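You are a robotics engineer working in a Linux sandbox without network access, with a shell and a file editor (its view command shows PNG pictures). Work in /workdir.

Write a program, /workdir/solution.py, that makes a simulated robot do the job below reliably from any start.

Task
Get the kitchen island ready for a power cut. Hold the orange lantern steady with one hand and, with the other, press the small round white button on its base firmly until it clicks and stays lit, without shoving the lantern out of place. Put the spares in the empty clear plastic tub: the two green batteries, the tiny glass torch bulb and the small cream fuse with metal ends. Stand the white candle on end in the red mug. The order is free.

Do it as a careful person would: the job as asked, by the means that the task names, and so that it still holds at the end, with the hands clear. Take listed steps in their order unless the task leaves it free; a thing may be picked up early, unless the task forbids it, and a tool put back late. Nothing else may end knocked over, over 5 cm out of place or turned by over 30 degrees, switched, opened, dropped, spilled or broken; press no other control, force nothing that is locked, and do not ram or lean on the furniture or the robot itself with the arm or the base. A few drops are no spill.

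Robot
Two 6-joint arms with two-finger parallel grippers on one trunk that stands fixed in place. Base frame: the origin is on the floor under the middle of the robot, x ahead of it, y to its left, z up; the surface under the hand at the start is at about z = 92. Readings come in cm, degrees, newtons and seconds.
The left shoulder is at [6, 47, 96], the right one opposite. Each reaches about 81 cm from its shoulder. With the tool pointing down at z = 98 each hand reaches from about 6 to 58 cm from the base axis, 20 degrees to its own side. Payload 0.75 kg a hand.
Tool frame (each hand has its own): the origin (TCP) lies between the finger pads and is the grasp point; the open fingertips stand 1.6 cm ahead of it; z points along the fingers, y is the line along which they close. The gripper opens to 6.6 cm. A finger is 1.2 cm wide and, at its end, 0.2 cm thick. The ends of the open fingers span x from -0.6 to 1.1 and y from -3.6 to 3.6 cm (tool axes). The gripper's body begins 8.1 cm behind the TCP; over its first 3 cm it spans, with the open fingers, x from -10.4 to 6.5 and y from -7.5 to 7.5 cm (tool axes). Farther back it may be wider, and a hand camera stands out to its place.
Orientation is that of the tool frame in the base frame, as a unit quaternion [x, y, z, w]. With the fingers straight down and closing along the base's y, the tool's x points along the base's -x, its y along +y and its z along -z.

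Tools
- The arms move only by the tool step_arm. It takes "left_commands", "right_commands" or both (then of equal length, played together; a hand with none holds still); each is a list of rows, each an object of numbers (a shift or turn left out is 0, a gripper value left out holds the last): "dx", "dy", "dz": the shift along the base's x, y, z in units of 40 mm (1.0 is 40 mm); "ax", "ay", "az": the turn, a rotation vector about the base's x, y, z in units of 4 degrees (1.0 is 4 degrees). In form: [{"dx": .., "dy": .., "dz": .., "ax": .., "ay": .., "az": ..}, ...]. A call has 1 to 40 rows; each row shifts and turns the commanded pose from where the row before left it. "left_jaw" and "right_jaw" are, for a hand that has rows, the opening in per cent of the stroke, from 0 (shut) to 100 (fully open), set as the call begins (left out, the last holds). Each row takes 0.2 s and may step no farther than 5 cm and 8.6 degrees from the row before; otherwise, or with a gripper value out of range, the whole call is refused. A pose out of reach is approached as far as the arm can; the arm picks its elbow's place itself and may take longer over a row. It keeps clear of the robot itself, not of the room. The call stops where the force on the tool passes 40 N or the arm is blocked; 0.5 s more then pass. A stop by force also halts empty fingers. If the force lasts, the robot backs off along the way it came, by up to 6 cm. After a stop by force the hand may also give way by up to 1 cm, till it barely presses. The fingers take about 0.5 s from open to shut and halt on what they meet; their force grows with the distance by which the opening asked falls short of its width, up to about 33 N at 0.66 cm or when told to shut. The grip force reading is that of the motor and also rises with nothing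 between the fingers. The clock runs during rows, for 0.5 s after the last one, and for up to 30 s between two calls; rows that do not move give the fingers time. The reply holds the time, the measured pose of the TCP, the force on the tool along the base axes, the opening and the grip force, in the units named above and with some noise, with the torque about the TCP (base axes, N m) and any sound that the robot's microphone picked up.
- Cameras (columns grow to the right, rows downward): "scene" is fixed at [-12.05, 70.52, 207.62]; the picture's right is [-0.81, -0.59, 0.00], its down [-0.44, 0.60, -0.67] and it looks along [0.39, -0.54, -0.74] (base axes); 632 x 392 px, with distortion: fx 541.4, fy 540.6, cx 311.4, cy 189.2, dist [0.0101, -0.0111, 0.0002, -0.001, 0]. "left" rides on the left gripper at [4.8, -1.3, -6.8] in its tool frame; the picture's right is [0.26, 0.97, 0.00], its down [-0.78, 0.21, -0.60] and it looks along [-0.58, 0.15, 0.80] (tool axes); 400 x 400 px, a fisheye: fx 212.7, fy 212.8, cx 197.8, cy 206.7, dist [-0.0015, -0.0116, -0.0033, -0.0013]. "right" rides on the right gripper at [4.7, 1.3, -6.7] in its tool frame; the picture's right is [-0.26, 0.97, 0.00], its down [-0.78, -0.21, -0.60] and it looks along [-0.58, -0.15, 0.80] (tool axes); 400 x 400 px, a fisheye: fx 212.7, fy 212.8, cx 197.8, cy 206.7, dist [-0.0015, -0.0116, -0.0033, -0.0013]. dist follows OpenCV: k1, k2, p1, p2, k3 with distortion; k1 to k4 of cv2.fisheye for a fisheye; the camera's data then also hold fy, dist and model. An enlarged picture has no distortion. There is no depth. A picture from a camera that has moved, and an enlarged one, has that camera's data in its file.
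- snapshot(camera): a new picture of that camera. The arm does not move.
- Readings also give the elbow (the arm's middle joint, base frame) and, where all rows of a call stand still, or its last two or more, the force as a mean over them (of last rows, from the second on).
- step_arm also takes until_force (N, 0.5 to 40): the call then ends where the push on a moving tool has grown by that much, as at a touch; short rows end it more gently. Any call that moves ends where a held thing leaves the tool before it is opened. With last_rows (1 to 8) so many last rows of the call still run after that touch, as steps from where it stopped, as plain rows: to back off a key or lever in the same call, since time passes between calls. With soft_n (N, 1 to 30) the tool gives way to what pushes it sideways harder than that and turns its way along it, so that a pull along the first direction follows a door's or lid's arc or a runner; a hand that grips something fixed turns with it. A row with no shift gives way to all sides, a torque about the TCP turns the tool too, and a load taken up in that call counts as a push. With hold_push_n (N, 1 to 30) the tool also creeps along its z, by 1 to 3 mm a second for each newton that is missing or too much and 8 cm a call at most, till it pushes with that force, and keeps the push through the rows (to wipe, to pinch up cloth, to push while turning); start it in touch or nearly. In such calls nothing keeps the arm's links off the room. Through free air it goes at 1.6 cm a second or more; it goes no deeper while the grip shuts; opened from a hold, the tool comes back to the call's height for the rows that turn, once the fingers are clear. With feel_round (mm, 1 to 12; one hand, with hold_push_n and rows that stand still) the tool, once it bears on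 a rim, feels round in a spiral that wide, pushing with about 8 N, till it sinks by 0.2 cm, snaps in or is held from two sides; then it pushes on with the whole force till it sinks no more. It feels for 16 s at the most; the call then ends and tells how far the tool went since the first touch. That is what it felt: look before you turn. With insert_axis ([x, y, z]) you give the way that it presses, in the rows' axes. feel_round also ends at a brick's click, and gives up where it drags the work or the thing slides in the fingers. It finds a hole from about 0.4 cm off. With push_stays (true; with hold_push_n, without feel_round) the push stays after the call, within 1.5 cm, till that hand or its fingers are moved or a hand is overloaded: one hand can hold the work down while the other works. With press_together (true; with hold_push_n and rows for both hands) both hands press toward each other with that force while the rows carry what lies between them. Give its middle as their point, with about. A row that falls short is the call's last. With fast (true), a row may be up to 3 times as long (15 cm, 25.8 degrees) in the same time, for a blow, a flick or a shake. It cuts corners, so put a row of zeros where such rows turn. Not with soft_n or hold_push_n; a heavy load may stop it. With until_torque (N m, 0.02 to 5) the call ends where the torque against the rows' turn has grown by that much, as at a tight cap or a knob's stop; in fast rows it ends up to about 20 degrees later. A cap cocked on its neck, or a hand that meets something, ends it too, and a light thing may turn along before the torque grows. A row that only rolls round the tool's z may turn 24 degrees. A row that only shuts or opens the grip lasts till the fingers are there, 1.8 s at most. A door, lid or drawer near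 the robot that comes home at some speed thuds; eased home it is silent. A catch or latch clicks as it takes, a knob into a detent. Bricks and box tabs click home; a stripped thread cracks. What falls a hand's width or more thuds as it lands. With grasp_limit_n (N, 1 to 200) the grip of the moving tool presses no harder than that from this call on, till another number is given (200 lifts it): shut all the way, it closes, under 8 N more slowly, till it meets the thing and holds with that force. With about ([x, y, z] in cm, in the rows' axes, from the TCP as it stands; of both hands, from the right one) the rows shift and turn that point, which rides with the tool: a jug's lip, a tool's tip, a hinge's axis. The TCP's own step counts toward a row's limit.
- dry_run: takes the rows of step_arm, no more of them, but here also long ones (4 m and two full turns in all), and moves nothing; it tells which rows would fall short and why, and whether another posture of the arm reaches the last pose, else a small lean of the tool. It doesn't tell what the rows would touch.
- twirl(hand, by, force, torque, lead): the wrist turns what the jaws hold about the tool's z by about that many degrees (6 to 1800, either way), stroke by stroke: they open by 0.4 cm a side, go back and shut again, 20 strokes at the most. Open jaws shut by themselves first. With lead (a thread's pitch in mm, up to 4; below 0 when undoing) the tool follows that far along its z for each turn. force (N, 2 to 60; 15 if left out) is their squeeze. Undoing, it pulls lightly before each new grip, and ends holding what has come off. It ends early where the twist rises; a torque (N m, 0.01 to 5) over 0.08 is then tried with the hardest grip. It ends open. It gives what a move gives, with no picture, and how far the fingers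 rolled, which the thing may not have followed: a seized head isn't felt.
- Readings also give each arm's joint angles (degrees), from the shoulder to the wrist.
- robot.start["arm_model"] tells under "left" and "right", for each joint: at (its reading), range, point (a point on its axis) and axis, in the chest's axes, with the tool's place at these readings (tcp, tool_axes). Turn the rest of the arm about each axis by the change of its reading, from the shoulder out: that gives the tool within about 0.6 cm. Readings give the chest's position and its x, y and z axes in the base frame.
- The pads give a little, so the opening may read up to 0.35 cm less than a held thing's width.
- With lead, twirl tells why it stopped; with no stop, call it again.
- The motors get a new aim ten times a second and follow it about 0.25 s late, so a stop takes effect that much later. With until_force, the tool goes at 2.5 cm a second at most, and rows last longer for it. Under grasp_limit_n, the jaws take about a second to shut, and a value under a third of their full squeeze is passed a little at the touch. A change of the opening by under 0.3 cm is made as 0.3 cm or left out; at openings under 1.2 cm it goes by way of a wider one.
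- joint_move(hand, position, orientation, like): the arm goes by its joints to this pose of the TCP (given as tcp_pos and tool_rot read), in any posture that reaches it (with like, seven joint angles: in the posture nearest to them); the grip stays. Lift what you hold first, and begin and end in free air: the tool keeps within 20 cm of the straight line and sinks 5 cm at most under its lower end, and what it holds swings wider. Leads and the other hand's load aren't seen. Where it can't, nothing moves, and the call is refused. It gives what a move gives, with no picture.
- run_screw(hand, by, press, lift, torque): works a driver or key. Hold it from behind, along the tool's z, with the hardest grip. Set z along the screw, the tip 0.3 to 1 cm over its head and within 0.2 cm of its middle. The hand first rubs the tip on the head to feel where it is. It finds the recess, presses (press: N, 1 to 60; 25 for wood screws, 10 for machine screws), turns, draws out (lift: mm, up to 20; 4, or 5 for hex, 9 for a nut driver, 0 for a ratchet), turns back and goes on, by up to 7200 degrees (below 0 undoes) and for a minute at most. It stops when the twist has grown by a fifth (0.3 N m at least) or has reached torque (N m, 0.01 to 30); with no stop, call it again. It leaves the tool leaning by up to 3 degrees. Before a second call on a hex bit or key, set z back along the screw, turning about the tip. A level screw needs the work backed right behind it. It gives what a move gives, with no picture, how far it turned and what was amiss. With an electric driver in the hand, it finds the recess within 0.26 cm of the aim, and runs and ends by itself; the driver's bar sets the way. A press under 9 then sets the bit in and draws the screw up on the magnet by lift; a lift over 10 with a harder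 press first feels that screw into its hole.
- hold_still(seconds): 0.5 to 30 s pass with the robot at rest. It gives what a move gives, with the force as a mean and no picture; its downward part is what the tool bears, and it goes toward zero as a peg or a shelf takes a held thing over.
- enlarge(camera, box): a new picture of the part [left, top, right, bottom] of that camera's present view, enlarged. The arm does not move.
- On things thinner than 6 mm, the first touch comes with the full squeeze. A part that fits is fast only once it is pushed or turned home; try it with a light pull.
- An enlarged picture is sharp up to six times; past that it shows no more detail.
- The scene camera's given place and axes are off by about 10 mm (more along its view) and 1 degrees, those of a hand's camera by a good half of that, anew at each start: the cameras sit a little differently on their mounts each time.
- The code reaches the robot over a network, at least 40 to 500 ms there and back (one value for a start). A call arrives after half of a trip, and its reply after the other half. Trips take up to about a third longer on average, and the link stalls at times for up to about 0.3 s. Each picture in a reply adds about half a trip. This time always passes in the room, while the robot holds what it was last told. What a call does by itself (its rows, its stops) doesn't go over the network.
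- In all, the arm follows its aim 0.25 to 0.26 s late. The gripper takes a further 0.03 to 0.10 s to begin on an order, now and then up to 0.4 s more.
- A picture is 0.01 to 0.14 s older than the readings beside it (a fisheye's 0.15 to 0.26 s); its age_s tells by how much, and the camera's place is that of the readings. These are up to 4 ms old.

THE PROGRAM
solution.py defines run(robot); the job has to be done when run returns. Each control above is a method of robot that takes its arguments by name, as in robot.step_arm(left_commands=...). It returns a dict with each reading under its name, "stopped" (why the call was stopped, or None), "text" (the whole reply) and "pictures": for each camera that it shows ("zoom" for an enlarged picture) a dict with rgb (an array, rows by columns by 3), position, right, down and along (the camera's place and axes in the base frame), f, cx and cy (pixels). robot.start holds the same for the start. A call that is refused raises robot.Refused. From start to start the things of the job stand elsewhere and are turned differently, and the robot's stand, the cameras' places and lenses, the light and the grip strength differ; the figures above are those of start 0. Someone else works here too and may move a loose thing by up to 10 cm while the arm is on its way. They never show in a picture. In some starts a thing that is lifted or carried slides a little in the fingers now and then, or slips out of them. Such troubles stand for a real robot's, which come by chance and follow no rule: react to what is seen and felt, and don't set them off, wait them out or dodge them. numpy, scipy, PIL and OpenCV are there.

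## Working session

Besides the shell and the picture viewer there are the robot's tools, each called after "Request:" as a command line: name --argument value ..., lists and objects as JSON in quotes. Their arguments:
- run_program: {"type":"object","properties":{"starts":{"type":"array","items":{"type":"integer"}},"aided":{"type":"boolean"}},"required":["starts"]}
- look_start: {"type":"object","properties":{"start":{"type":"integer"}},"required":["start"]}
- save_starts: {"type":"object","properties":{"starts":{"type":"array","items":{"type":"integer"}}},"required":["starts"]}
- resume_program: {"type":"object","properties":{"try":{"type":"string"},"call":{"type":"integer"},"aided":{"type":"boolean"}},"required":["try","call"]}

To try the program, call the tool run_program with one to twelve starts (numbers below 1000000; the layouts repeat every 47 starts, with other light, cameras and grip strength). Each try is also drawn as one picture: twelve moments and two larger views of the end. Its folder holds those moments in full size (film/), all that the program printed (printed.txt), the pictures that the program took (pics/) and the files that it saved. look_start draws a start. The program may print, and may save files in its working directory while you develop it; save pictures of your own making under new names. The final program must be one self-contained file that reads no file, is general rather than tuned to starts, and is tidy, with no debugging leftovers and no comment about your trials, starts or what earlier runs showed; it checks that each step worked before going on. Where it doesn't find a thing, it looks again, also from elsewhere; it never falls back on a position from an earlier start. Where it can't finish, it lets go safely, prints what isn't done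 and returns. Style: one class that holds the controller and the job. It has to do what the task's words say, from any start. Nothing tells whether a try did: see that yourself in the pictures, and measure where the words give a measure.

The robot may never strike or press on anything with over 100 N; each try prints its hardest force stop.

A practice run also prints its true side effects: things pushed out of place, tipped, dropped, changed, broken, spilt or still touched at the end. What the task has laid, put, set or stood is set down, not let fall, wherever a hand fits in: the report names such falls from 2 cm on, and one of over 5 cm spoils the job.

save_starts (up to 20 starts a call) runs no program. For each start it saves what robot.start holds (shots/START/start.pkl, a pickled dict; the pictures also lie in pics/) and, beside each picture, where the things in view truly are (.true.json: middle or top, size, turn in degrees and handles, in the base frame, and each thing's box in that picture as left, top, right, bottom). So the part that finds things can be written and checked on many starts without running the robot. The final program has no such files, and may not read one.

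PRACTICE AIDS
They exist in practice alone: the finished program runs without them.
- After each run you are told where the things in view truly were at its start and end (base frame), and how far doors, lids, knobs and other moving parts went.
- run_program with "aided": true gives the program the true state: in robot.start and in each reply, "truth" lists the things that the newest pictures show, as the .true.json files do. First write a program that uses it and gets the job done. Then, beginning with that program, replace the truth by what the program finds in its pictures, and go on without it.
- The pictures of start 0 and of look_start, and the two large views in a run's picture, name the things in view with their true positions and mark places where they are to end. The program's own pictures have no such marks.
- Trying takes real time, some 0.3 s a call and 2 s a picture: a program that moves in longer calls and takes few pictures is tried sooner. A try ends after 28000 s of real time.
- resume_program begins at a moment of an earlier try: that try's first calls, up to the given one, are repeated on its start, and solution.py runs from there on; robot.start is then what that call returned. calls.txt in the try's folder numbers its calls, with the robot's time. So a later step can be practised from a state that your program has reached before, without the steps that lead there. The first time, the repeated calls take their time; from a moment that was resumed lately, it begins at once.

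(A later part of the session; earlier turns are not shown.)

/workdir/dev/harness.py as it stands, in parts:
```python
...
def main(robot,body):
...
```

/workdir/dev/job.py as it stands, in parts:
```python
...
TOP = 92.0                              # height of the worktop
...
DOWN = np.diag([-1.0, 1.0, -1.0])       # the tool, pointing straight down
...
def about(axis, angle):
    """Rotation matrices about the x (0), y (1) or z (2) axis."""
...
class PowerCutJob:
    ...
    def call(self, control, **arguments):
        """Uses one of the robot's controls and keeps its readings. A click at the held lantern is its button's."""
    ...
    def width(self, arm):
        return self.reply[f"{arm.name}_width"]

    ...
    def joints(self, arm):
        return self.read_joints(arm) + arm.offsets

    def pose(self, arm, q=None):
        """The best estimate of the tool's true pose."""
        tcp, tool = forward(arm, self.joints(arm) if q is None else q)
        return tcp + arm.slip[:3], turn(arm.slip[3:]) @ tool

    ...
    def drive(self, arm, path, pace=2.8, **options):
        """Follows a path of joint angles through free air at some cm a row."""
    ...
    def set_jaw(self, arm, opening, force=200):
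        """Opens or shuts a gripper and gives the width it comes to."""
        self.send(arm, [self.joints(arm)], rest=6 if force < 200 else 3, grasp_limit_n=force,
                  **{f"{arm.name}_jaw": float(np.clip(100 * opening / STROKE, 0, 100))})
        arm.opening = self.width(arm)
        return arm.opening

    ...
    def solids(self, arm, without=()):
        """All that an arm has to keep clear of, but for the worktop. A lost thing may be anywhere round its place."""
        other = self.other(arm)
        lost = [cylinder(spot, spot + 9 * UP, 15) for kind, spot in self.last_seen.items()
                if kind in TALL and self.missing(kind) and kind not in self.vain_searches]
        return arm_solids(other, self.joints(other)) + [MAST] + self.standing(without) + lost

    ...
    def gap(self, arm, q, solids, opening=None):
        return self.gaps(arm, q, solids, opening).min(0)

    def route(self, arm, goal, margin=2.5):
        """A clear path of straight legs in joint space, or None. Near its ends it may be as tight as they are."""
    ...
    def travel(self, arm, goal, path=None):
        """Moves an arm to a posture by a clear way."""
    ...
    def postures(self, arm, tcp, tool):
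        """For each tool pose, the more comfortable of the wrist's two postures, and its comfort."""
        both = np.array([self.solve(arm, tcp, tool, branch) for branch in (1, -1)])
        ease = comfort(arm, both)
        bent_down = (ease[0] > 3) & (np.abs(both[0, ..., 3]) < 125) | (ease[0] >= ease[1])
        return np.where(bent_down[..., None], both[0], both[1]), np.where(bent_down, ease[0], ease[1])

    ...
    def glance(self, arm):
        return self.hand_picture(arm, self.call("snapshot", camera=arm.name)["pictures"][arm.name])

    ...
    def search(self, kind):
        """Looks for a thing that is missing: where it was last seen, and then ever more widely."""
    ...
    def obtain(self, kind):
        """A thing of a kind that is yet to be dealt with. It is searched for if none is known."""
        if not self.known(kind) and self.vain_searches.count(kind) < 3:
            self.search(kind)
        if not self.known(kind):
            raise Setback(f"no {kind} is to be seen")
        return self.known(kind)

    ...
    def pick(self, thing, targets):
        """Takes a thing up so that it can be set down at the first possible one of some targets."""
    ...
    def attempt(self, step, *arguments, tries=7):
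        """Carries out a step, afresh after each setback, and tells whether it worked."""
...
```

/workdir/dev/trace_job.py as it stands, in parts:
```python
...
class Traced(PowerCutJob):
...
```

```bash
cd /workdir; cp dev/final_v1.py solution.py; for s in 300 302 307 310 311; do echo "== $s"; grep -E "swing|shift|SETBACK|lowered|RESULT|shows_inside|plan .* 1 grasps" runs/038_start$s/log.txt | cut -c1-170; done; echo; sed -n '/deliver/,$p' runs/038_start308/log.txt | cut -c1-200
```

```text
== 300
  49    110s  swing 0 [104.3, 120.2] 1.95
  49    110s   plan right 1 grasps -> mug 3.7 at [ 51.02 -49.18   8.6 ] z [ 0.19 -0.96 -0.21] roll 0.00
      candle shift [-109.6    0.3    0.     0. ]
  53    117s SETBACK the candle has turned between the fingers
  55    122s   plan right 1 grasps -> mug 3.8 at [ 50.3  -47.15   8.6 ] z [ 0.29 -0.44 -0.85] roll 0.00
      candle shift [0.9 0.  0.  0. ]
  67    146s   lowered [-0.08 -0.04 -0.34] width 1.95
  75    163s   shows_inside standing candle(51.1,-48.0,0.0,0) True err(-0.5,-0.7,80) z8.6 t90
RESULT True True
== 302
  50     97s  swing 0 [104.4, 120.0] 1.96
  50     97s   plan right 1 grasps -> mug 3.9 at [ 58.88 -18.92   8.6 ] z [ 0.85 -0.53  0.03] roll 0.01
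      candle shift [-17.3   0.    0.    0. ]
  54    104s SETBACK the candle has turned between the fingers
  56    107s   plan right 1 grasps -> mug 2.9 at [ 58.16 -19.57   8.6 ] z [ 0.75 -0.58  0.32] roll 0.01
      candle shift [-136.4    0.     0.     0. ]
  60    111s SETBACK the candle has turned between the fingers
  62    113s   plan right 1 grasps -> mug inf at [ 58.16 -18.33   8.6 ] z [-0.78 -0.46  0.42] roll 0.01
  62    113s   plan right 1 grasps -> worktop 5.4 at [ 50.8  -40.81   2.1 ] z [-0.03  0.42 -0.91] roll 0.01
      candle shift [-34.1   0.2   0.    0. ]
  65    120s SETBACK the candle has turned between the fingers
  67    123s   plan right 1 grasps -> mug 2.8 at [ 56.89 -19.84   8.6 ] z [ 0.32  0.93 -0.16] roll 0.01
      candle shift [-0.6  0.4  0.   0. ]
  78    140s   lowered [-0.05 -0.02  0.15] width 1.99
  86    154s   shows_inside standing candle(57.8,-18.3,0.0,-38) True err(0.6,0.0,66) z8.6 t90
RESULT True True
== 307
  50    102s  swing 0 [113.3, 119.3] 1.95
  55    109s  swing 1 [113.3, 119.2] 1.95
  60    117s  swing 2 [113.2, 119.2] 1.95
  65    126s  swing 3 [113.1, 119.1] 1.95
  70    136s  swing 4 [113.0, 119.1] 1.95
  75    146s  swing 5 [112.8, 118.9] 1.95
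  80    158s  swing 6 [112.9, 119.1] 1.95
  80    158s   plan right 1 grasps -> mug 4.1 at [ 42.83 -42.1    8.6 ] z [ 0.32 -0.95 -0.02] roll -0.00
      candle shift [11.9  0.   0.   0. ]
  84    165s SETBACK the candle has turned between the fingers
  86    168s   plan right 1 grasps -> mug 2.4 at [ 42.57 -42.85   8.6 ] z [ 0.41 -0.88 -0.22] roll -0.00
      candle shift [1.7 0.  0.  0. ]
  98    185s   lowered [ 0.05 -0.04  0.01] width 1.95
 106    201s   shows_inside standing candle(42.6,-42.0,0.0,0) True err(0.4,-0.4,65) z8.6 t90
RESULT True True
== 310
  53    108s  swing 0 [113.1, 118.5] 1.96
  58    115s  swing 1 [110.9, 119.1] 1.96
  58    115s   plan right 1 grasps -> mug 3.8 at [ 43.34 -32.91   8.6 ] z [-0.1   0.96 -0.25] roll -0.00
      candle shift [-25.   0.   0.   0.]
  62    123s SETBACK the candle has turned between the fingers
  64    127s   plan right 1 grasps -> mug 2.6 at [ 43.21 -33.08   8.6 ] z [-0.07  0.77 -0.64] roll -0.00
      candle shift [2.1 0.  0.  0. ]
  76    143s   lowered [ 0.05  0.04 -0.34] width 1.96
  84    157s   shows_inside standing candle(43.3,-34.3,0.0,0) True err(0.3,-0.3,-93) z8.6 t90
RESULT True True
== 311
  52    114s  swing 0 [104.2, 120.3] 1.96
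  52    114s   plan right 1 grasps -> mug 3.7 at [ 58.35 -43.19   8.6 ] z [ 0.28 -0.96 -0.02] roll 0.01
      candle shift [-102.6    0.     0.     0. ]
  56    121s SETBACK the candle has turned between the fingers
  58    124s   plan right 1 grasps -> mug inf at [ 57.13 -43.03   8.6 ] z [ 0.2   0.13 -0.97] roll 0.01
  58    124s   plan right 1 grasps -> worktop 28.3 at [ 58.63 -27.7    4.51] z [ 0.68 -0.52 -0.52] roll 0.01
      candle shift [0.6 0.  0.  0. ]
  69    141s   lowered [-0.13  0.14 -0.92] width 1.96
  72    146s SETBACK the candle has to be gripped anew
  91    187s   plan right 1 grasps -> mug 4.0 at [ 58.24 -41.42   8.6 ] z [ 0.23  0.95 -0.21] roll 0.00
      candle shift [-3.7  0.1  0.   0. ]
 102    206s   lowered [0.01 0.03 0.41] width 1.96
 110    224s   shows_inside standing candle(58.0,-41.8,0.0,30) True err(-0.1,-0.4,133) z8.6 t90
RESULT True True

  26     59s deliver candle mug
  26     59s  check_delivery mug
  26     59s  pick candle .
  26     59s   find_wick candle
  28     63s    confirm candle(38.2,-35.5,0.0,75) -> candle(38.2,-35.5,0.0,75) 0.81 reg err(-0.6,-0.2,180) z1.0 t0
  31     66s    confirm candle(38.2,-35.5,0.0,75) -> candle(38.2,-35.5,0.0,75) 0.70 reg err(-0.6,-0.2,180) z1.0 t0
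  32     66s    confirm candle(38.2,-35.5,0.0,75) -> candle(38.2,-35.5,0.0,75) 0.82 reg err(-0.6,-0.2,180) z1.0 t0
      wick 0.026
      wick 0.205
  32     66s   plan left 0 grasps -> mug None
  32     66s   plan right 886 grasps -> mug 3.8 at [ 52.52 -35.92   8.6 ] z [ 0.97 -0.25  0.02] roll 0.00
  32     66s   take right candle *
  33     70s    jaw right 3.6 -> 3.61 F 0.0 tip [ 35.71 -44.3    9.22] z [ 0.04  0.08 -1.  ] q [  2. -13. 110.   4.  80. 104.]
  35     72s    confirm candle(38.2,-35.5,0.0,-105) -> candle(38.2,-35.5,0.0,-106) 0.69 reg err(-0.6,-0.2,-1) z1.0 t0
  37     74s    confirm candle(38.2,-35.5,0.0,-106) -> candle(38.2,-35.5,0.0,-105) 0.63 reg err(-0.6,-0.2,-0) z1.0 t0
  39     77s    jaw right 0 -> 1.96 F 33.4 tip [ 36.9  -40.38   0.11] z [ 0.   -0.02 -1.  ] q [ 12.  -3. 118.  -1.  65. 118.]
  43     87s  jaw right 0 -> 2.04 F 2.3 tip [ 36.31 -38.44  25.31] z [-0.    0.02 -1.  ] q [ 15.  -3.  68.   1. 114.  -3.]
  45     90s  jaw right 0 -> 1.96 F 30.4 tip [ 36.34 -38.48  25.34] z [ 0.    0.01 -1.  ] q [ 15.  -3.  68.   1. 115.  -3.]
  46     90s  swing 0 [105.2, 121.0] 1.96
  46     90s  put right mug
  46     90s   plan right 1 grasps -> mug 4.2 at [ 51.36 -34.61   8.6 ] z [-0.15  0.99  0.02] roll 0.00
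  49     97s   confirm mug(51.5,-35.6,0.0,-153) -> mug(51.5,-35.6,0.0,-153) 0.10 UNREG err(-0.3,-0.0,-0) z4.5 t0
  49     97s SETBACK the mug does not show where it was
  49     97s recover
  51     99s deliver candle mug
  54    104s  detect mug ('mug(52.0,-36.8,0.0,-163)', 0.48, 'err(-0.5,0.1,1) z4.5 t0')
  54    104s  check_delivery mug
  54    104s  put right mug
  54    104s   plan right 1 grasps -> mug 3.6 at [ 52.08 -35.76   8.6 ] z [0.05 1.   0.02] roll 0.00
  57    111s   confirm mug(52.0,-36.8,0.0,-163) -> mug(52.0,-36.8,0.0,-163) 0.13 UNREG err(-0.5,0.1,1) z4.5 t0
      candle shift [-5.4  0.   0.   0. ]
  66    121s   lowered [ 0.13  0.13 -0.86] width 1.96
  66    121s   release right 6.6
  67    123s    jaw right 6.6 -> 6.61 F 0.1 tip [ 52.18 -35.74  12.67] z [0.05 1.   0.02] q [ -13.   30.   90.   86.   99. -119.]
  70    128s  check_delivery mug
  74    139s   confirm mug(52.0,-36.8,0.0,-163) -> mug(51.7,-37.0,0.0,-164) 0.86 reg err(-0.8,-0.1,0) z4.5 t0
  74    139s   detect standing candle ('standing candle(52.7,-38.3,0.0,-180)', 0.58, 'err(-1.0,0.4,109) z8.5 t76')
  74    139s   shows_inside standing candle(52.7,-38.3,0.0,-180) True err(-1.0,0.4,109) z8.5 t76
  74    139s recover
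  76    141s  detect lantern ('lantern(53.4,-26.7,0.0,163)', 0.71, 'err(-0.3,-0.2,-0) z13.4 t0')
  76    141s  detect mug None
  76    141s unload
RESULT True True
real time 294 cpu 28
```

View /workdir/runs/038_start308/film.png

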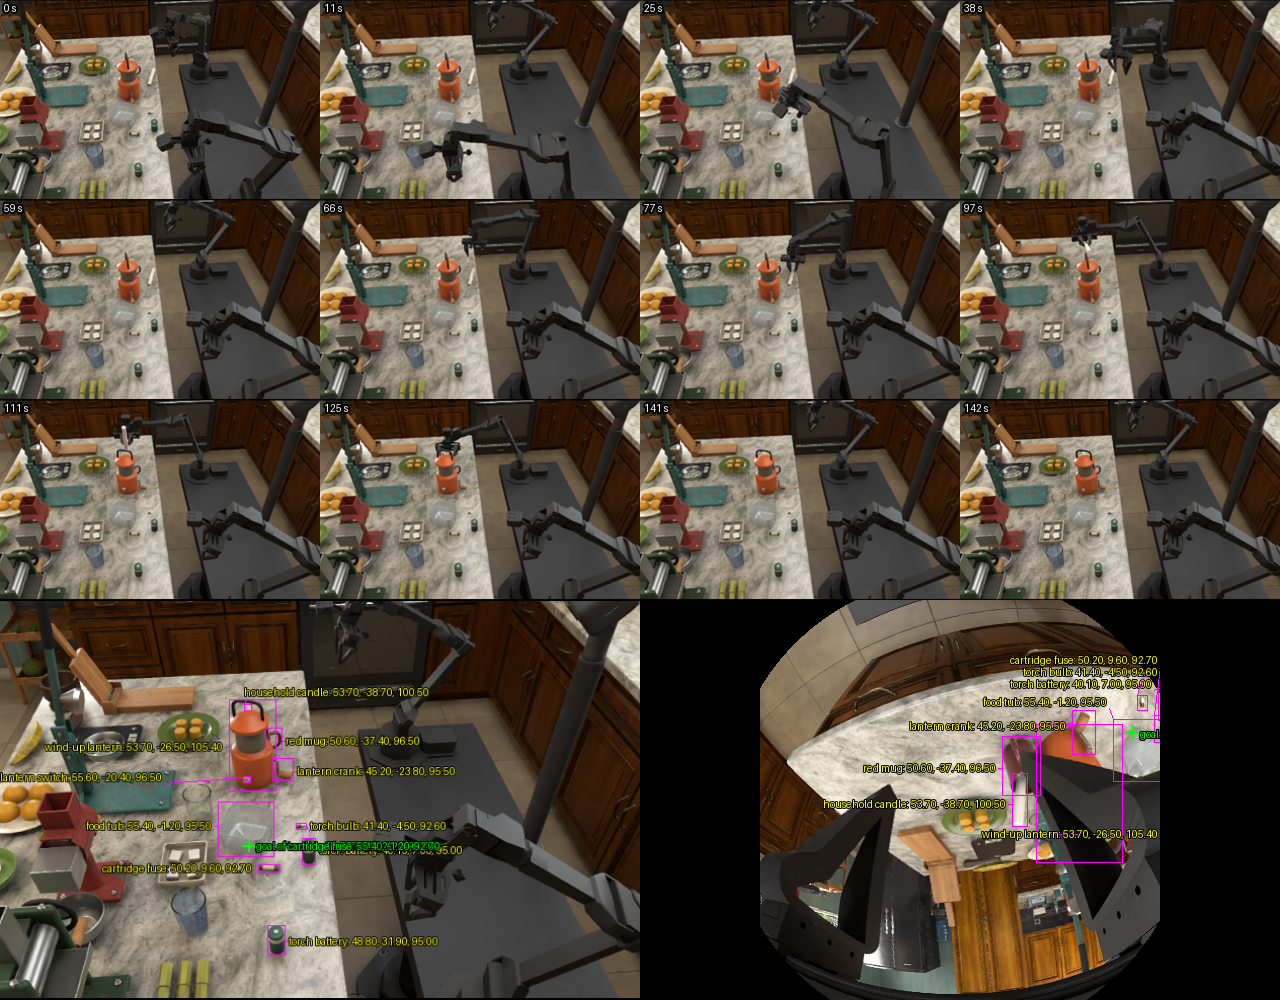

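```bash
cd /workdir; cat dev/pp.py; ls runs/038_start302/pics | tr '\n' ' ' | sed 's/[0-9]*_[a-z]*.json //g; s/[0-9]*_[a-z]*.true.json //g' | cut -c1-1500; echo;  ls runs/038_start308/pics | grep png | tr '\n' ' '; sed -n '45,70p' runs/038_start302/calls.txt | cut -c1-110; sed -n '44,62p' runs/038_start308/calls.txt | cut -c1-110
```

```text
import sys,glob,numpy as np,cv2
ims=[]
for a in sys.argv[1:]:
    if '_' in a: run=a; continue
    f=glob.glob(f'/workdir/runs/{run}/pics/{int(a):03d}_*.png')[0]; p=cv2.imread(f); s=400/max(p.shape[:2]); p=cv2.resize(p,None,fx=s,fy=s,interpolation=cv2.INTER_AREA)
    q=np.zeros((400,400,3),np.uint8); q[:p.shape[0],:p.shape[1]]=p[:400,:400]; ims.append(cv2.putText(q,run[-2:]+':'+a,(2,16),0,0.6,(0,255,0),2))
c=min(4,len(ims))
while len(ims)%c: ims.append(np.zeros((400,400,3),np.uint8))
cv2.imwrite('/tmp/a.png',np.vstack([np.hstack(ims[i:i+c]) for i in range(0,len(ims),c)]))
000_left.png 000_right.png 000_scene.png 004_zoom.png 005_zoom.png 006_zoom.png 007_zoom.png 008_zoom.png 009_zoom.png 012_left.png 014_left.png 017_left.png 025_right.png 027_right.png 029_right.png 038_scene.png 040_right.png 041_zoom.png 044_right.png 045_zoom.png 049_right.png 052_right.png 063_right.png 066_right.png 067_zoom.png 068_right.png 070_scene.png 072_right.png 073_zoom.png 074_right.png 077_scene.png 080_right.png 081_right.png 083_scene.png 086_right.png 087_zoom.png 088_right.png 103_right.png 106_zoom.png 108_scene.png 

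000_left.png 000_right.png 000_scene.png 004_zoom.png 005_zoom.png 006_zoom.png 007_zoom.png 010_left.png 012_left.png 015_left.png 023_right.png 025_right.png 034_scene.png 036_right.png 037_zoom.png 040_right.png 041_zoom.png 045_right.png 047_right.png 058_right.png 061_right.png 062_zoom.png 064_scene.png 066_right.png 067_zoom.png 070_right.png 071_zoom.png 072_right.png 089_right.png 091_zoom.png 094_scene.png 45 89.8 s step_arm
46 92.4 s step_arm
47 94.2 s step_arm
48 95.8 s hold_still
49 97.0 s step_arm
50 97.1 s snapshot
51 104.2 s step_arm
52 104.3 s snapshot
53 104.5 s enlarge
54 104.7 s snapshot
55 106.6 s hold_still
56 106.7 s snapshot
57 110.8 s step_arm
58 110.9 s snapshot
59 111.1 s enlarge
60 111.3 s snapshot
61 113.3 s hold_still
62 113.4 s snapshot
63 120.5 s step_arm
64 120.6 s snapshot
65 121.1 s snapshot
66 123.1 s hold_still
67 123.2 s snapshot
68 129.7 s step_arm
69 129.8 s snapshot
70 130.3 s enlarge
44 88.7 s hold_still
45 89.9 s step_arm
46 90.0 s snapshot
47 97.3 s step_arm
48 97.4 s snapshot
49 97.6 s enlarge
50 99.3 s hold_still
51 99.5 s snapshot
52 103.8 s step_arm
53 104.0 s snapshot
54 104.7 s enlarge
55 110.8 s step_arm
56 110.9 s snapshot
57 111.1 s enlarge
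58 111.4 s snapshot
59 112.8 s step_arm
60 114.4 s step_arm
61 116.1 s step_arm
62 117.3 s step_arm
```

```bash
cd /workdir; python3 dev/pp.py 038_start302 63 68 74 81 038_start308 58 61 62 64 66 67 70 71
```

```text
(no output)
```

View /tmp/a.png

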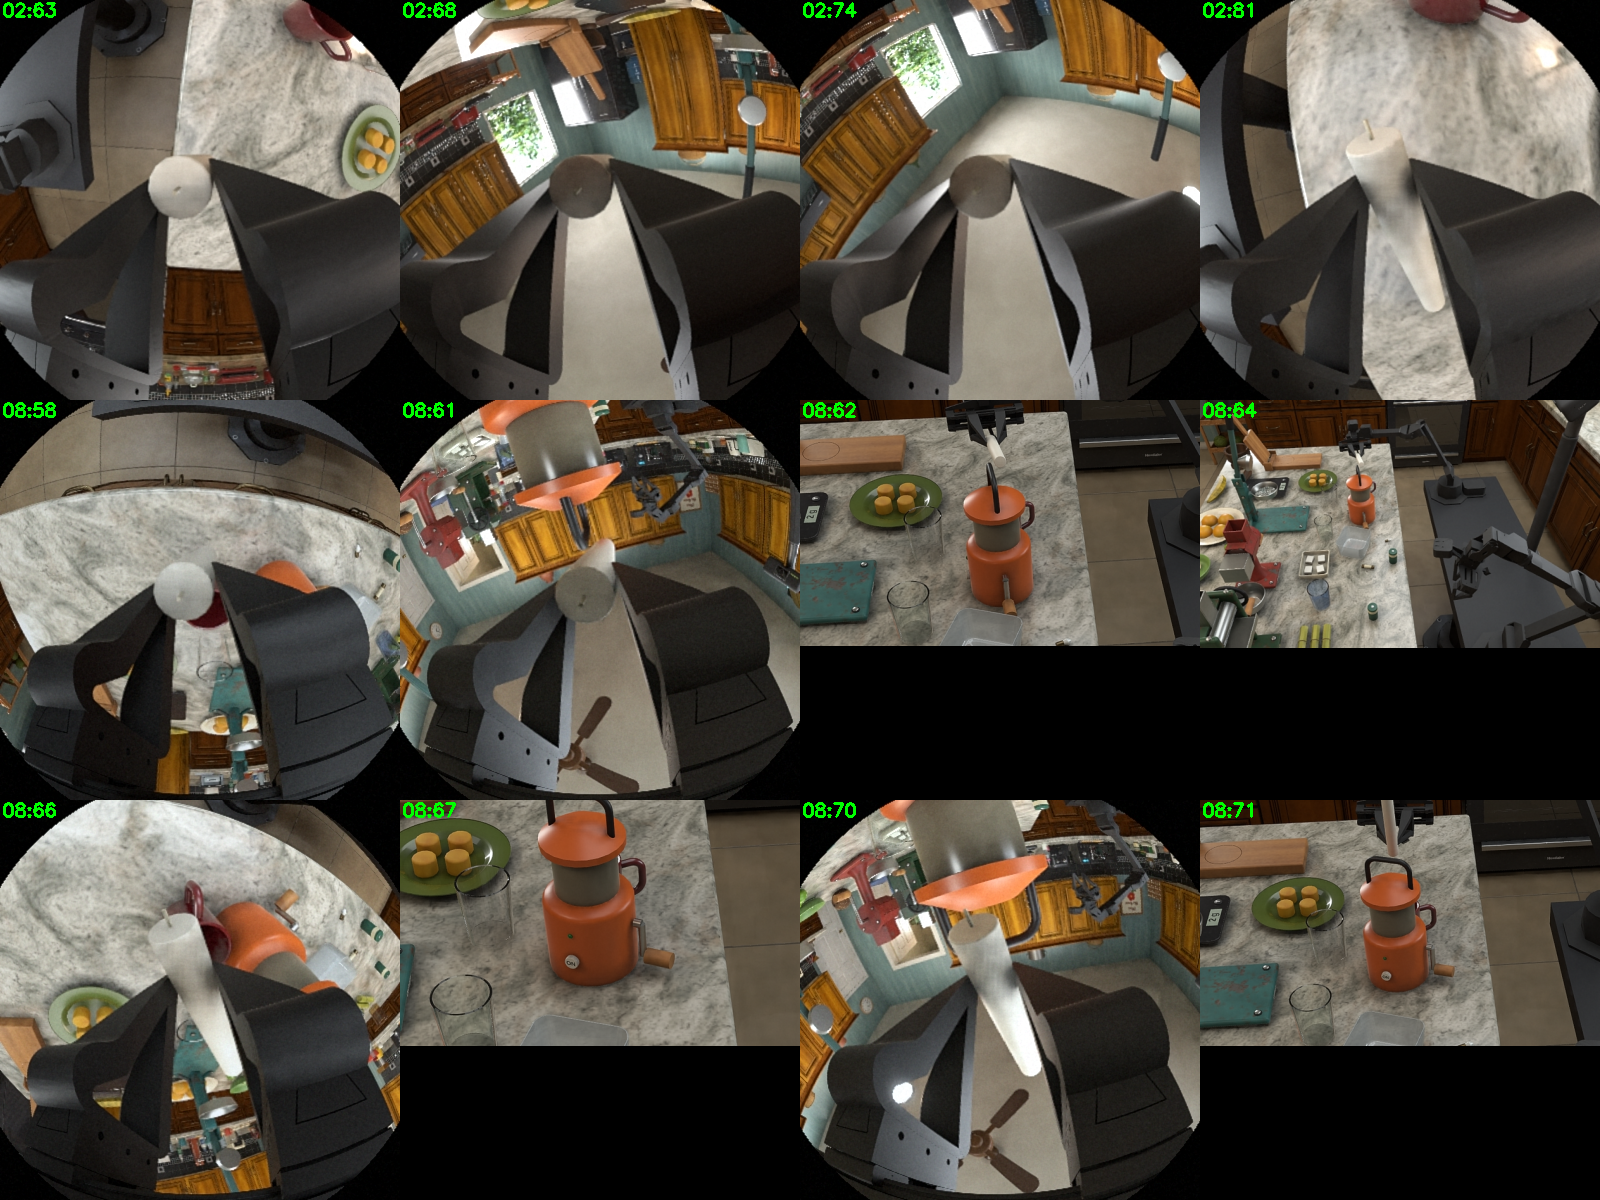

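```bash
cd /workdir; python3 - <<'EOF'
import glob,re
v=[]
for f in sorted(glob.glob('/workdir/runs/0[23]*/log.txt')):
    if int(f.split('/')[-2][:3])<27: continue
    cur=None
    for l in open(f):
        m=re.search(r' put (\w+) (\w+)',l)
        if m: cur=m.group(2)
        m=re.search(r'lowered \[ *(\S+) +(\S+) +(\S+?) *\]',l)
        if m and cur=='mug': v.append((float(m.group(3)),f.split('/')[-2]))
v.sort(); print(len(v),v[:14],v[-5:])
EOF
cat > dev/exp_pairs.py <<'EOF'
"""Practice only: pictures of the held candle at many angles, before and after small moves."""
import sys,shutil,copy,pickle; sys.path.insert(0,'/workdir/dev')
import trace_job, harness, job
from job import *
def bare(v): return v and SimpleNamespace(**{k:({} if k=='cues' else x) for k,x in vars(v).items() if k!='arm'})
def body(robot):
    s=trace_job.Traced(robot); s.attempt(s.survey); rnd=np.random.default_rng(int(1000*robot.start['left_tcp_pos'][0])); cases=[]
    s.attempt(lambda: s.pick(s.obtain('candle'),[s.obtain('mug')])); arm=next(a for a in s.arms if a.held)
    fan=np.vstack([np.c_[about(1,np.arange(-110,111,22))@[0,0,r],np.full(11,1.8)] for r in (4,8,12)])
    def keep(tag):
        sp,arm.held.spheres=arm.held.spheres,np.zeros((0,4)); q=s.joints(arm); vs=[bare(s.glance(arm))]; pose=s.pose(arm); raw=copy.deepcopy(s.raw)
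        for d in (2,4): s.drive(arm,[q-[d,0,0,0,0,0]]); vs.append(bare(s.glance(arm)))
        arm.held.spheres=sp
        cases.append(dict(n=len(s.robot.log)-1,kind='candle',tag=tag,views=vs,pose=pose,lens=arm.lens+arm.lens_error,lens_axes=arm.lens_axes,opening=arm.opening,
            tcp=arm.held.grasp.tcp,tool=arm.held.grasp.tool,raw=raw)); pickle.dump(cases,open('pairs.pkl','wb'))
    def go(pitch,flip):
        for _ in range(400):
            tool=about(2,rnd.uniform(-100,100))@about(1,-pitch)@DOWN@about(2,180*flip); tcp=np.array([rnd.uniform(35,58),arm.shoulder[1]+rnd.uniform(-8,14),TOP+rnd.uniform(23,29)])
            q,ease=s.postures(arm,tcp,tool)
            if ease>3 and s.gap(arm,q,s.solids(arm))>5 or ease>3 and s.gap(arm,q,s.solids(arm))>4.5:
                path=s.route(arm,q)
                if path: s.travel(arm,q,path); return True
    arm.held.spheres=fan
    g=arm.held.grasp; down_is_x=int(g.tool[0,0]>0)
    if go(rnd.uniform(65,95),rnd.integers(2)): keep('start')
    for k in range(5):
        if not go(rnd.uniform(0,70),rnd.integers(2)): continue
        s.set_jaw(arm,0,1); q=s.joints(arm); s.drive(arm,[q+[0,0,0,0,4,0],q-[0,0,0,0,4,0]]*2+[q],pace=6); s.call("hold_still",seconds=1); s.set_jaw(arm,0)
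        if s.width(arm)<1: break
        for flip in (0,1):
            if go(rnd.uniform(30,95),flip): keep('swung')
def run(robot):
    shutil.copy('/workdir/dev/job.py','job.py'); harness.main(robot,body)
EOF
cp dev/exp_pairs.py solution.py
```

```text
60 [(-0.86, '038_start308'), (-0.52, '028_start204'), (-0.43, '035_start1001'), (-0.42, '028_start206'), (-0.41, '027_start190'), (-0.39, '028_start188'), (-0.34, '038_start300'), (-0.34, '038_start310'), (-0.33, '027_start194'), (-0.32, '029_start212'), (-0.23, '028_start205'), (-0.23, '029_start209'), (-0.23, '030_start237'), (-0.18, '030_start239')] [(0.38, '029_start217'), (0.41, '038_start311'), (0.49, '030_start240'), (0.64, '029_start214'), (0.73, '029_start211')]
```

Request:
run_program --starts '[300,302,308,311,312,313,314,315]' --aided true

```text
start 300: the program ran to its end; ended at 289 s after 137 calls; force stops 0; side effects: candle is still touched; picture: runs/039_start300/film.png
truly, at the start (base frame, cm): wind-up lantern middle [55.2, -17.1, 105.4], turned -110.0 degrees; lantern switch middle [49.2, -14.9, 96.5], slid to -0.0 (shut 0.0, open 0.4); torch battery middle [43.8, 28.9, 95.0], turned 62.0 degrees; food tub middle [56.5, 10.2, 95.5], turned -80.0 degrees; torch battery middle [48.6, 21.5, 95.0], turned -150.0 degrees; torch bulb middle [37.6, -7.4, 92.6], turned 53.0 degrees; cartridge fuse middle [37.1, 20.6, 92.7], turned -131.0 degrees; household candle middle [50.9, -32.8, 93.1], turned -75.0 degrees; red mug middle [52.8, -46.4, 96.5], turned 40.0 degrees; sugar cane stick middle [64.2, 43.0, 93.4], turned -176.0 degrees
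truly, at the end (base frame, cm): wind-up lantern middle [55.2, -17.1, 105.4], turned -110.0 degrees; lantern switch middle [49.2, -14.9, 96.5], slid to -0.0 (shut 0.0, open 0.4); torch battery middle [43.8, 28.9, 95.0], turned 62.0 degrees; food tub middle [56.5, 10.2, 95.5], turned -80.0 degrees; torch battery middle [48.6, 21.5, 95.0], turned -150.0 degrees; torch bulb middle [37.6, -7.4, 92.6], turned 53.0 degrees; cartridge fuse middle [37.1, 20.6, 92.7], turned -131.0 degrees; household candle middle [47.4, -41.2, 113.1], turned 119.0 degrees; red mug middle [52.8, -46.4, 96.5], turned 40.0 degrees; lantern crank middle [52.1, -25.4, 95.5], turned to 0.1 degrees (shut 0.0, open 360.0); juice glass middle [67.0, -33.0, 96.8], turned 90.0 degrees; fried plantain piece middle [72.6, -48.6, 93.9], turned 90.0 degrees; fried plantain piece middle [72.6, -53.4, 93.9], turned 90.0 degrees; side plate middle [75.0, -51.0, 93.0], turned 90.0 degrees; fried plantain piece middle [77.4, -48.6, 93.9], turned 90.0 degrees; fried plantain piece middle [77.4, -53.4, 93.9], turned 90.0 degrees
truly, parts that move: lantern switch slides from 0 (shut) to 4 (open) mm: -0 at the start, -0 to -0 on the way, -0 at the end; lantern crank turns from 0 (shut) to 360 (open) degrees: 0.1 at the start, 0.1 to 0.1 on the way, 0.1 at the end; island bowl cupboard left drawer slides from 0 (shut) to 300 (open) mm: 0 at the start, 0 to 0 on the way, 0 at the end; cane mill crank turns from 0 (shut) to 360 (open) degrees: -0 at the start, -0 to -0 on the way, -0 at the end; island bowl cupboard right drawer slides from 0 (shut) to 300 (open) mm: 0 at the start, 0 to 0 on the way, 0 at the end; island gadget cupboard left drawer slides from 0 (shut) to 300 (open) mm: 0 at the start, 0 to 0 on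 the way, 0 at the end

start 302: the program ran to its end; ended at 236 s after 137 calls; force stops 0; side effects: candle is still touched; picture: runs/039_start302/film.png
truly, at the start (base frame, cm): wind-up lantern middle [56.8, 4.1, 105.4], turned -120.0 degrees; lantern switch middle [51.3, 7.2, 96.5], slid to -0.0 (shut 0.0, open 0.4); torch battery middle [53.2, 35.9, 95.0], turned -124.0 degrees; food tub middle [59.0, 24.0, 95.5], turned -6.0 degrees; torch battery middle [56.3, 44.5, 95.0], turned 59.0 degrees; torch bulb middle [41.6, 7.2, 92.6], turned -114.0 degrees; cartridge fuse middle [42.4, 27.7, 92.7], turned -94.0 degrees; household candle middle [43.4, -15.8, 93.0], turned 162.0 degrees; red mug middle [58.6, -19.6, 96.5], turned -45.0 degrees
truly, at the end (base frame, cm): wind-up lantern middle [56.8, 4.1, 105.4], turned -120.0 degrees; lantern switch middle [51.3, 7.2, 96.5], slid to -0.0 (shut 0.0, open 0.4); torch battery middle [53.2, 35.9, 95.0], turned -124.0 degrees; food tub middle [59.0, 24.0, 95.5], turned -6.0 degrees; torch battery middle [56.3, 44.5, 95.0], turned 59.0 degrees; torch bulb middle [41.6, 7.2, 92.6], turned -114.0 degrees; cartridge fuse middle [42.4, 27.7, 92.7], turned -94.0 degrees; household candle middle [52.9, -32.9, 117.1], turned -16.0 degrees; red mug middle [58.6, -19.6, 96.5], turned -45.0 degrees; fried plantain piece middle [77.6, -38.4, 93.9], turned 90.0 degrees; fried plantain piece middle [77.6, -33.6, 93.9], turned 90.0 degrees; juice glass middle [72.0, -18.0, 96.8], turned 90.0 degrees; side plate middle [80.0, -36.0, 93.0], turned 90.0 degrees; fried plantain piece middle [82.4, -38.4, 93.9], turned 90.0 degrees; fried plantain piece middle [82.4, -33.6, 93.9], turned 90.0 degrees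; lantern crank middle [52.4, -3.6, 95.5], turned to 0.0 degrees (shut 0.0, open 360.0)
truly, parts that move: lantern switch slides from 0 (shut) to 4 (open) mm: -0 at the start, -0 to -0 on the way, -0 at the end; island bowl cupboard right drawer slides from 0 (shut) to 300 (open) mm: 0 at the start, 0 to 0 on the way, 0 at the end; lantern crank turns from 0 (shut) to 360 (open) degrees: 0 at the start, 0 to 0 on the way, 0 at the end; island gadget cupboard left drawer slides from 0 (shut) to 300 (open) mm: 0 at the start, 0 to 0 on the way, 0 at the end; island gadget cupboard right drawer slides from 0 (shut) to 300 (open) mm: 0 at the start, 0 to 0 on the way, 0 at the end

start 308: the program ran to its end; ended at 223 s after 132 calls; force stops 0; side effects: candle is still touched; picture: runs/039_start308/film.png
truly, at the start (base frame, cm): wind-up lantern middle [52.1, -21.4, 105.4], turned 98.0 degrees; torch battery middle [40.1, 7.0, 95.0], turned 87.0 degrees; food tub middle [55.4, -1.2, 95.5], turned -19.0 degrees; torch battery middle [48.8, 31.9, 95.0], turned 83.0 degrees; torch bulb middle [41.4, -4.5, 92.6], turned -72.0 degrees; cartridge fuse middle [50.2, 9.6, 92.7], turned -103.0 degrees; household candle middle [38.8, -35.3, 93.0], turned 165.0 degrees; red mug middle [50.1, -36.5, 96.5], turned -153.0 degrees; lantern crank middle [50.8, -12.6, 95.5], turned to 0.0 degrees (shut 0.0, open 360.0); sugar cane stick middle [64.2, 43.0, 93.4], turned -176.0 degrees
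truly, at the end (base frame, cm): wind-up lantern middle [52.1, -21.4, 105.4], turned 98.0 degrees; lantern switch middle [58.4, -20.5, 96.5], slid to -0.0 (shut 0.0, open 0.4); torch battery middle [40.1, 7.0, 95.0], turned 87.0 degrees; food tub middle [55.4, -1.2, 95.5], turned -19.0 degrees; torch battery middle [48.8, 31.9, 95.0], turned 83.0 degrees; torch bulb middle [41.4, -4.5, 92.6], turned -72.0 degrees; cartridge fuse middle [50.2, 9.6, 92.7], turned -103.0 degrees; household candle middle [43.2, -44.6, 119.7], turned 83.0 degrees; red mug middle [50.1, -36.5, 96.5], turned -153.0 degrees; juice glass middle [67.0, -33.0, 96.8], turned 90.0 degrees; lantern crank middle [50.8, -12.6, 95.5], turned to 0.0 degrees (shut 0.0, open 360.0); fried plantain piece middle [72.6, -48.6, 93.9], turned 90.0 degrees
truly, parts that move: lantern crank turns from 0 (shut) to 360 (open) degrees: 0 at the start, 0 to 0 on the way, 0 at the end; lantern switch slides from 0 (shut) to 4 (open) mm: -0 at the start, -0 to -0 on the way, -0 at the end; island bowl cupboard left drawer slides from 0 (shut) to 300 (open) mm: 0 at the start, 0 to 0 on the way, 0 at the end; cane mill crank turns from 0 (shut) to 360 (open) degrees: -0 at the start, -0 to -0 on the way, -0 at the end; island bowl cupboard right drawer slides from 0 (shut) to 300 (open) mm: 0 at the start, 0 to 0 on the way, 0 at the end; island gadget cupboard left drawer slides from 0 (shut) to 300 (open) mm: 0 at the start, 0 to 0 on the way, 0 at the end; kitchen scale tare button slides from 0 (shut) to 2 (open) mm: -0 at the start, -0 to -0 on the way, -0 at the end

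start 311: the program ran to its end; ended at 325 s after 160 calls; force stops 0; side effects: candle is still touched; picture: runs/039_start311/film.png
truly, at the start (base frame, cm): wind-up lantern middle [62.1, -1.6, 105.4], turned -35.0 degrees; lantern switch middle [58.4, -6.8, 96.5], slid to -0.0 (shut 0.0, open 0.4); torch battery middle [60.5, 31.7, 95.0], turned -155.0 degrees; food tub middle [65.0, 19.8, 95.5], turned -89.0 degrees; torch battery middle [54.2, 30.9, 95.0], turned -57.0 degrees; torch bulb middle [46.4, 17.7, 92.6], turned -55.0 degrees; cartridge fuse middle [47.4, 10.0, 92.7], turned 64.0 degrees; household candle middle [52.2, -24.9, 93.0], turned 20.0 degrees; red mug middle [58.8, -43.6, 96.5], turned -72.0 degrees
truly, at the end (base frame, cm): wind-up lantern middle [62.1, -1.6, 105.4], turned -35.0 degrees; lantern switch middle [58.4, -6.8, 96.5], slid to -0.0 (shut 0.0, open 0.4); torch battery middle [60.5, 31.7, 95.0], turned -155.0 degrees; food tub middle [65.0, 19.8, 95.5], turned -89.0 degrees; torch battery middle [54.2, 30.9, 95.0], turned -57.0 degrees; torch bulb middle [46.4, 17.7, 92.6], turned -55.0 degrees; cartridge fuse middle [47.4, 10.0, 92.7], turned 64.0 degrees; household candle middle [39.1, -40.9, 117.2], turned 46.0 degrees; red mug middle [58.8, -43.6, 96.5], turned -72.0 degrees
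truly, parts that move: lantern switch slides from 0 (shut) to 4 (open) mm: -0 at the start, -0 to -0 on the way, -0 at the end; island bowl cupboard left drawer slides from 0 (shut) to 300 (open) mm: 0 at the start, 0 to 0 on the way, 0 at the end; island bowl cupboard right drawer slides from 0 (shut) to 300 (open) mm: 0 at the start, 0 to 0 on the way, 0 at the end; lantern crank turns from 0 (shut) to 360 (open) degrees: 0 at the start, 0 to 0 on the way, 0 at the end; island gadget cupboard right drawer slides from 0 (shut) to 300 (open) mm: 0 at the start, 0 to 0 on the way, 0 at the end; island gadget cupboard left drawer slides from 0 (shut) to 300 (open) mm: 0 at the start, 0 to 0 on the way, 0 at the end

start 312: the program ran to its end; ended at 266 s after 137 calls; force stops 0; side effects: candle is still touched; picture: runs/039_start312/film.png
truly, at the start (base frame, cm): wind-up lantern middle [48.8, -20.5, 105.4], turned 146.0 degrees; lantern switch middle [52.3, -15.2, 96.5], slid to -0.0 (shut 0.0, open 0.4); torch battery middle [44.0, 34.4, 95.0], turned 81.0 degrees; food tub middle [51.3, 9.1, 95.5], turned -15.0 degrees; torch battery middle [47.3, 25.1, 95.0], turned 71.0 degrees; torch bulb middle [33.3, 18.4, 92.6], turned 113.0 degrees; cartridge fuse middle [40.8, 8.7, 92.7], turned -12.0 degrees; household candle middle [37.3, -16.3, 93.0], turned 174.0 degrees; red mug middle [52.5, -44.3, 96.5], turned 102.0 degrees; lantern crank middle [41.4, -15.6, 95.5], turned to 0.0 degrees (shut 0.0, open 360.0)
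truly, at the end (base frame, cm): wind-up lantern middle [48.8, -20.5, 105.4], turned 146.0 degrees; lantern switch middle [52.3, -15.2, 96.5], slid to -0.0 (shut 0.0, open 0.4); torch battery middle [44.0, 34.4, 95.0], turned 81.0 degrees; food tub middle [51.3, 9.1, 95.5], turned -15.0 degrees; torch battery middle [47.3, 25.1, 95.0], turned 71.0 degrees; torch bulb middle [33.3, 18.4, 92.6], turned 113.0 degrees; cartridge fuse middle [40.8, 8.7, 92.7], turned -12.0 degrees; household candle middle [46.7, -46.0, 111.8], turned 31.0 degrees; red mug middle [52.5, -44.3, 96.5], turned 102.0 degrees; juice glass middle [62.0, -28.0, 96.8], turned 90.0 degrees; fried plantain piece middle [67.6, -43.6, 93.9], turned 90.0 degrees; fried plantain piece middle [67.6, -48.4, 93.9], turned 90.0 degrees; lantern crank middle [41.4, -15.6, 95.5], turned to 0.0 degrees (shut 0.0, open 360.0); side plate middle [70.0, -46.0, 93.0], turned 90.0 degrees; fried plantain piece middle [72.4, -43.6, 93.9], turned 90.0 degrees; fried plantain piece middle [72.4, -48.4, 93.9], turned 90.0 degrees
truly, parts that move: lantern switch slides from 0 (shut) to 4 (open) mm: -0 at the start, -0 to -0 on the way, -0 at the end; lantern crank turns from 0 (shut) to 360 (open) degrees: 0 at the start, 0 to 0 on the way, 0 at the end; island bowl cupboard left drawer slides from 0 (shut) to 300 (open) mm: 0 at the start, 0 to 0 on the way, 0 at the end; cane mill crank turns from 0 (shut) to 360 (open) degrees: -0 at the start, -0 to -0 on the way, -0 at the end; island gadget cupboard left drawer slides from 0 (shut) to 300 (open) mm: 0 at the start, 0 to 0 on the way, 0 at the end

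start 313: the program ran to its end; ended at 273 s after 138 calls; force stops 0; side effects: candle is still touched; picture: runs/039_start313/film.png
truly, at the start (base frame, cm): wind-up lantern middle [56.4, -5.0, 105.4], turned -174.0 degrees; lantern switch middle [55.7, 1.3, 96.5], slid to -0.0 (shut 0.0, open 0.4); torch battery middle [40.4, 18.9, 95.0], turned 153.0 degrees; food tub middle [53.7, 9.9, 95.5], turned 11.0 degrees; torch battery middle [59.6, 22.9, 95.0], turned 133.0 degrees; torch bulb middle [43.9, 3.3, 92.6], turned -73.0 degrees; cartridge fuse middle [37.7, 32.1, 92.7], turned -153.0 degrees; household candle middle [41.2, -13.9, 93.0], turned -60.0 degrees; red mug middle [48.9, -33.5, 96.5], turned 54.0 degrees; lantern crank middle [47.6, -5.9, 95.5], turned to 0.0 degrees (shut 0.0, open 360.0)
truly, at the end (base frame, cm): wind-up lantern middle [56.4, -5.0, 105.4], turned -174.0 degrees; lantern switch middle [55.7, 1.3, 96.5], slid to -0.0 (shut 0.0, open 0.4); torch battery middle [40.4, 18.9, 95.0], turned 153.0 degrees; food tub middle [53.7, 9.9, 95.5], turned 11.0 degrees; torch battery middle [59.6, 22.9, 95.0], turned 133.0 degrees; torch bulb middle [43.9, 3.3, 92.6], turned -73.0 degrees; cartridge fuse middle [37.7, 32.1, 92.7], turned -153.0 degrees; household candle middle [55.9, -44.7, 115.3], turned -140.0 degrees; red mug middle [48.9, -33.5, 96.5], turned 54.0 degrees; fried plantain piece middle [72.6, -43.4, 93.9], turned 90.0 degrees; fried plantain piece middle [72.6, -38.6, 93.9], turned 90.0 degrees; side plate middle [75.0, -41.0, 93.0], turned 90.0 degrees; fried plantain piece middle [77.4, -43.4, 93.9], turned 90.0 degrees; fried plantain piece middle [77.4, -38.6, 93.9], turned 90.0 degrees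; juice glass middle [67.0, -23.0, 96.8], turned 90.0 degrees; kitchen scale tare button middle [92.4, -42.5, 93.9], slid to -0.0 (shut 0.0, open 0.2)
truly, parts that move: lantern switch slides from 0 (shut) to 4 (open) mm: -0 at the start, -0 to -0 on the way, -0 at the end; lantern crank turns from 0 (shut) to 360 (open) degrees: 0 at the start, 0 to 0 on the way, 0 at the end; island bowl cupboard right drawer slides from 0 (shut) to 300 (open) mm: 0 at the start, 0 to 0 on the way, 0 at the end; island gadget cupboard right drawer slides from 0 (shut) to 300 (open) mm: 0 at the start, 0 to 0 on the way, 0 at the end; island gadget cupboard left drawer slides from 0 (shut) to 300 (open) mm: 0 at the start, 0 to 0 on the way, 0 at the end; kitchen scale tare button slides from 0 (shut) to 2 (open) mm: -0 at the start, -0 to -0 on the way, -0 at the end

start 314: the program ran to its end; ended at 253 s after 136 calls; force stops 0; side effects: candle is still touched; picture: runs/039_start314/film.png
truly, at the start (base frame, cm): wind-up lantern middle [47.6, -2.1, 105.4], turned 24.0 degrees; lantern switch middle [50.2, -7.9, 96.5], slid to -0.0 (shut 0.0, open 0.4); torch battery middle [36.3, 18.9, 95.0], turned 4.0 degrees; food tub middle [55.9, 15.7, 95.5], turned 32.0 degrees; torch battery middle [52.5, 44.1, 95.0], turned -65.0 degrees; torch bulb middle [36.8, 4.2, 92.6], turned -47.0 degrees; cartridge fuse middle [37.0, 12.7, 92.7], turned 135.0 degrees; household candle middle [36.9, -17.2, 93.0], turned -3.0 degrees; red mug middle [49.3, -34.3, 96.5], turned -69.0 degrees; sugar cane stick middle [64.2, 53.0, 93.4], turned -176.0 degrees; juice glass middle [67.0, 35.0, 96.8], turned 90.0 degrees; sugar cane stick middle [67.8, 53.0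, 93.4], turned -4.0 degrees
truly, at the end (base frame, cm): wind-up lantern middle [47.6, -2.1, 105.4], turned 24.0 degrees; lantern switch middle [50.2, -7.9, 96.5], slid to -0.0 (shut 0.0, open 0.4); torch battery middle [36.3, 18.9, 95.0], turned 4.0 degrees; food tub middle [55.9, 15.7, 95.5], turned 32.0 degrees; torch battery middle [52.5, 44.1, 95.0], turned -65.0 degrees; torch bulb middle [36.8, 4.2, 92.6], turned -47.0 degrees; cartridge fuse middle [37.0, 12.7, 92.7], turned 135.0 degrees; household candle middle [36.6, -61.2, 124.3], turned 11.0 degrees; red mug middle [49.3, -34.3, 96.5], turned -69.0 degrees
truly, parts that move: lantern switch slides from 0 (shut) to 4 (open) mm: -0 at the start, -0 to -0 on the way, -0 at the end; island bowl cupboard left drawer slides from 0 (shut) to 300 (open) mm: 0 at the start, 0 to 0 on the way, 0 at the end; cane mill crank turns from 0 (shut) to 360 (open) degrees: -0 at the start, -0 to -0 on the way, -0 at the end; lantern crank turns from 0 (shut) to 360 (open) degrees: 0 at the start, 0 to 0 on the way, 0 at the end; island gadget cupboard right drawer slides from 0 (shut) to 300 (open) mm: 0 at the start, 0 to 0 on the way, 0 at the end; island gadget cupboard left drawer slides from 0 (shut) to 300 (open) mm: 0 at the start, 0 to 0 on the way, 0 at the end; island bowl cupboard right drawer slides from 0 (shut) to 300 (open) mm: 0 at the start, 0 to 0 on the way, 0 at the end; kitchen scale tare button slides from 0 (shut) to 2 (open) mm: -0 at the start, -0 to -0 on the way, -0 at the end

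start 315: the program ran to its end; ended at 239 s after 138 calls; force stops 0; side effects: candle is still touched; picture: runs/039_start315/film.png
truly, at the start (base frame, cm): wind-up lantern middle [56.3, -4.3, 105.4], turned -174.0 degrees; lantern switch middle [55.6, 2.0, 96.5], slid to -0.0 (shut 0.0, open 0.4); torch battery middle [56.7, 30.1, 95.0], turned -179.0 degrees; food tub middle [55.2, 20.4, 95.5], turned 179.0 degrees; torch battery middle [42.3, 38.8, 95.0], turned -2.0 degrees; torch bulb middle [38.5, 14.5, 92.6], turned -45.0 degrees; cartridge fuse middle [45.0, 20.4, 92.7], turned -26.0 degrees; household candle middle [36.6, -3.4, 93.0], turned 179.0 degrees; red mug middle [54.6, -19.8, 96.5], turned -87.0 degrees; lantern crank middle [47.5, -5.2, 95.5], turned to 0.0 degrees (shut 0.0, open 360.0); island gadget cupboard right drawer middle [51.8, -51.7, 76.8], slid to 0.0 (shut 0.0, open 30.0)
truly, at the end (base frame, cm): wind-up lantern middle [56.3, -4.3, 105.4], turned -174.0 degrees; lantern switch middle [55.6, 2.0, 96.5], slid to -0.0 (shut 0.0, open 0.4); torch battery middle [56.7, 30.1, 95.0], turned -179.0 degrees; food tub middle [55.2, 20.4, 95.5], turned 179.0 degrees; torch battery middle [42.3, 38.8, 95.0], turned -2.0 degrees; torch bulb middle [38.5, 14.5, 92.6], turned -45.0 degrees; cartridge fuse middle [45.0, 20.4, 92.7], turned -26.0 degrees; household candle middle [45.5, -38.5, 120.4], turned 138.0 degrees; red mug middle [54.6, -19.8, 96.5], turned -87.0 degrees; fried plantain piece middle [72.6, -38.4, 93.9], turned 90.0 degrees; fried plantain piece middle [72.6, -33.6, 93.9], turned 90.0 degrees; juice glass middle [67.0, -18.0, 96.8], turned 90.0 degrees; side plate middle [75.0, -36.0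, 93.0], turned 90.0 degrees
truly, parts that move: lantern switch slides from 0 (shut) to 4 (open) mm: -0 at the start, -0 to -0 on the way, -0 at the end; lantern crank turns from 0 (shut) to 360 (open) degrees: 0 at the start, 0 to 0 on the way, 0 at the end; island gadget cupboard right drawer slides from 0 (shut) to 300 (open) mm: 0 at the start, 0 to 0 on the way, 0 at the end; island gadget cupboard left drawer slides from 0 (shut) to 300 (open) mm: 0 at the start, 0 to 0 on the way, 0 at the end; island bowl cupboard right drawer slides from 0 (shut) to 300 (open) mm: 0 at the start, 0 to 0 on the way, 0 at the end
```

```bash
cd /workdir; cp dev/final_v1.py solution.py; ls -la runs/039*/pairs.pkl
```

```text
-rw-r--r-- 1 agent agent 21173222 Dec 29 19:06 runs/039_start300/pairs.pkl
-rw-r--r-- 1 agent agent 21168966 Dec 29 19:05 runs/039_start302/pairs.pkl
-rw-r--r-- 1 agent agent 21172994 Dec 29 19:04 runs/039_start308/pairs.pkl
-rw-r--r-- 1 agent agent 21165755 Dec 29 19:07 runs/039_start311/pairs.pkl
-rw-r--r-- 1 agent agent 21174685 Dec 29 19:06 runs/039_start312/pairs.pkl
-rw-r--r-- 1 agent agent 21173867 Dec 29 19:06 runs/039_start313/pairs.pkl
-rw-r--r-- 1 agent agent 21171387 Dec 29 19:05 runs/039_start314/pairs.pkl
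-rw-r--r-- 1 agent agent 21172595 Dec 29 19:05 runs/039_start315/pairs.pkl
```

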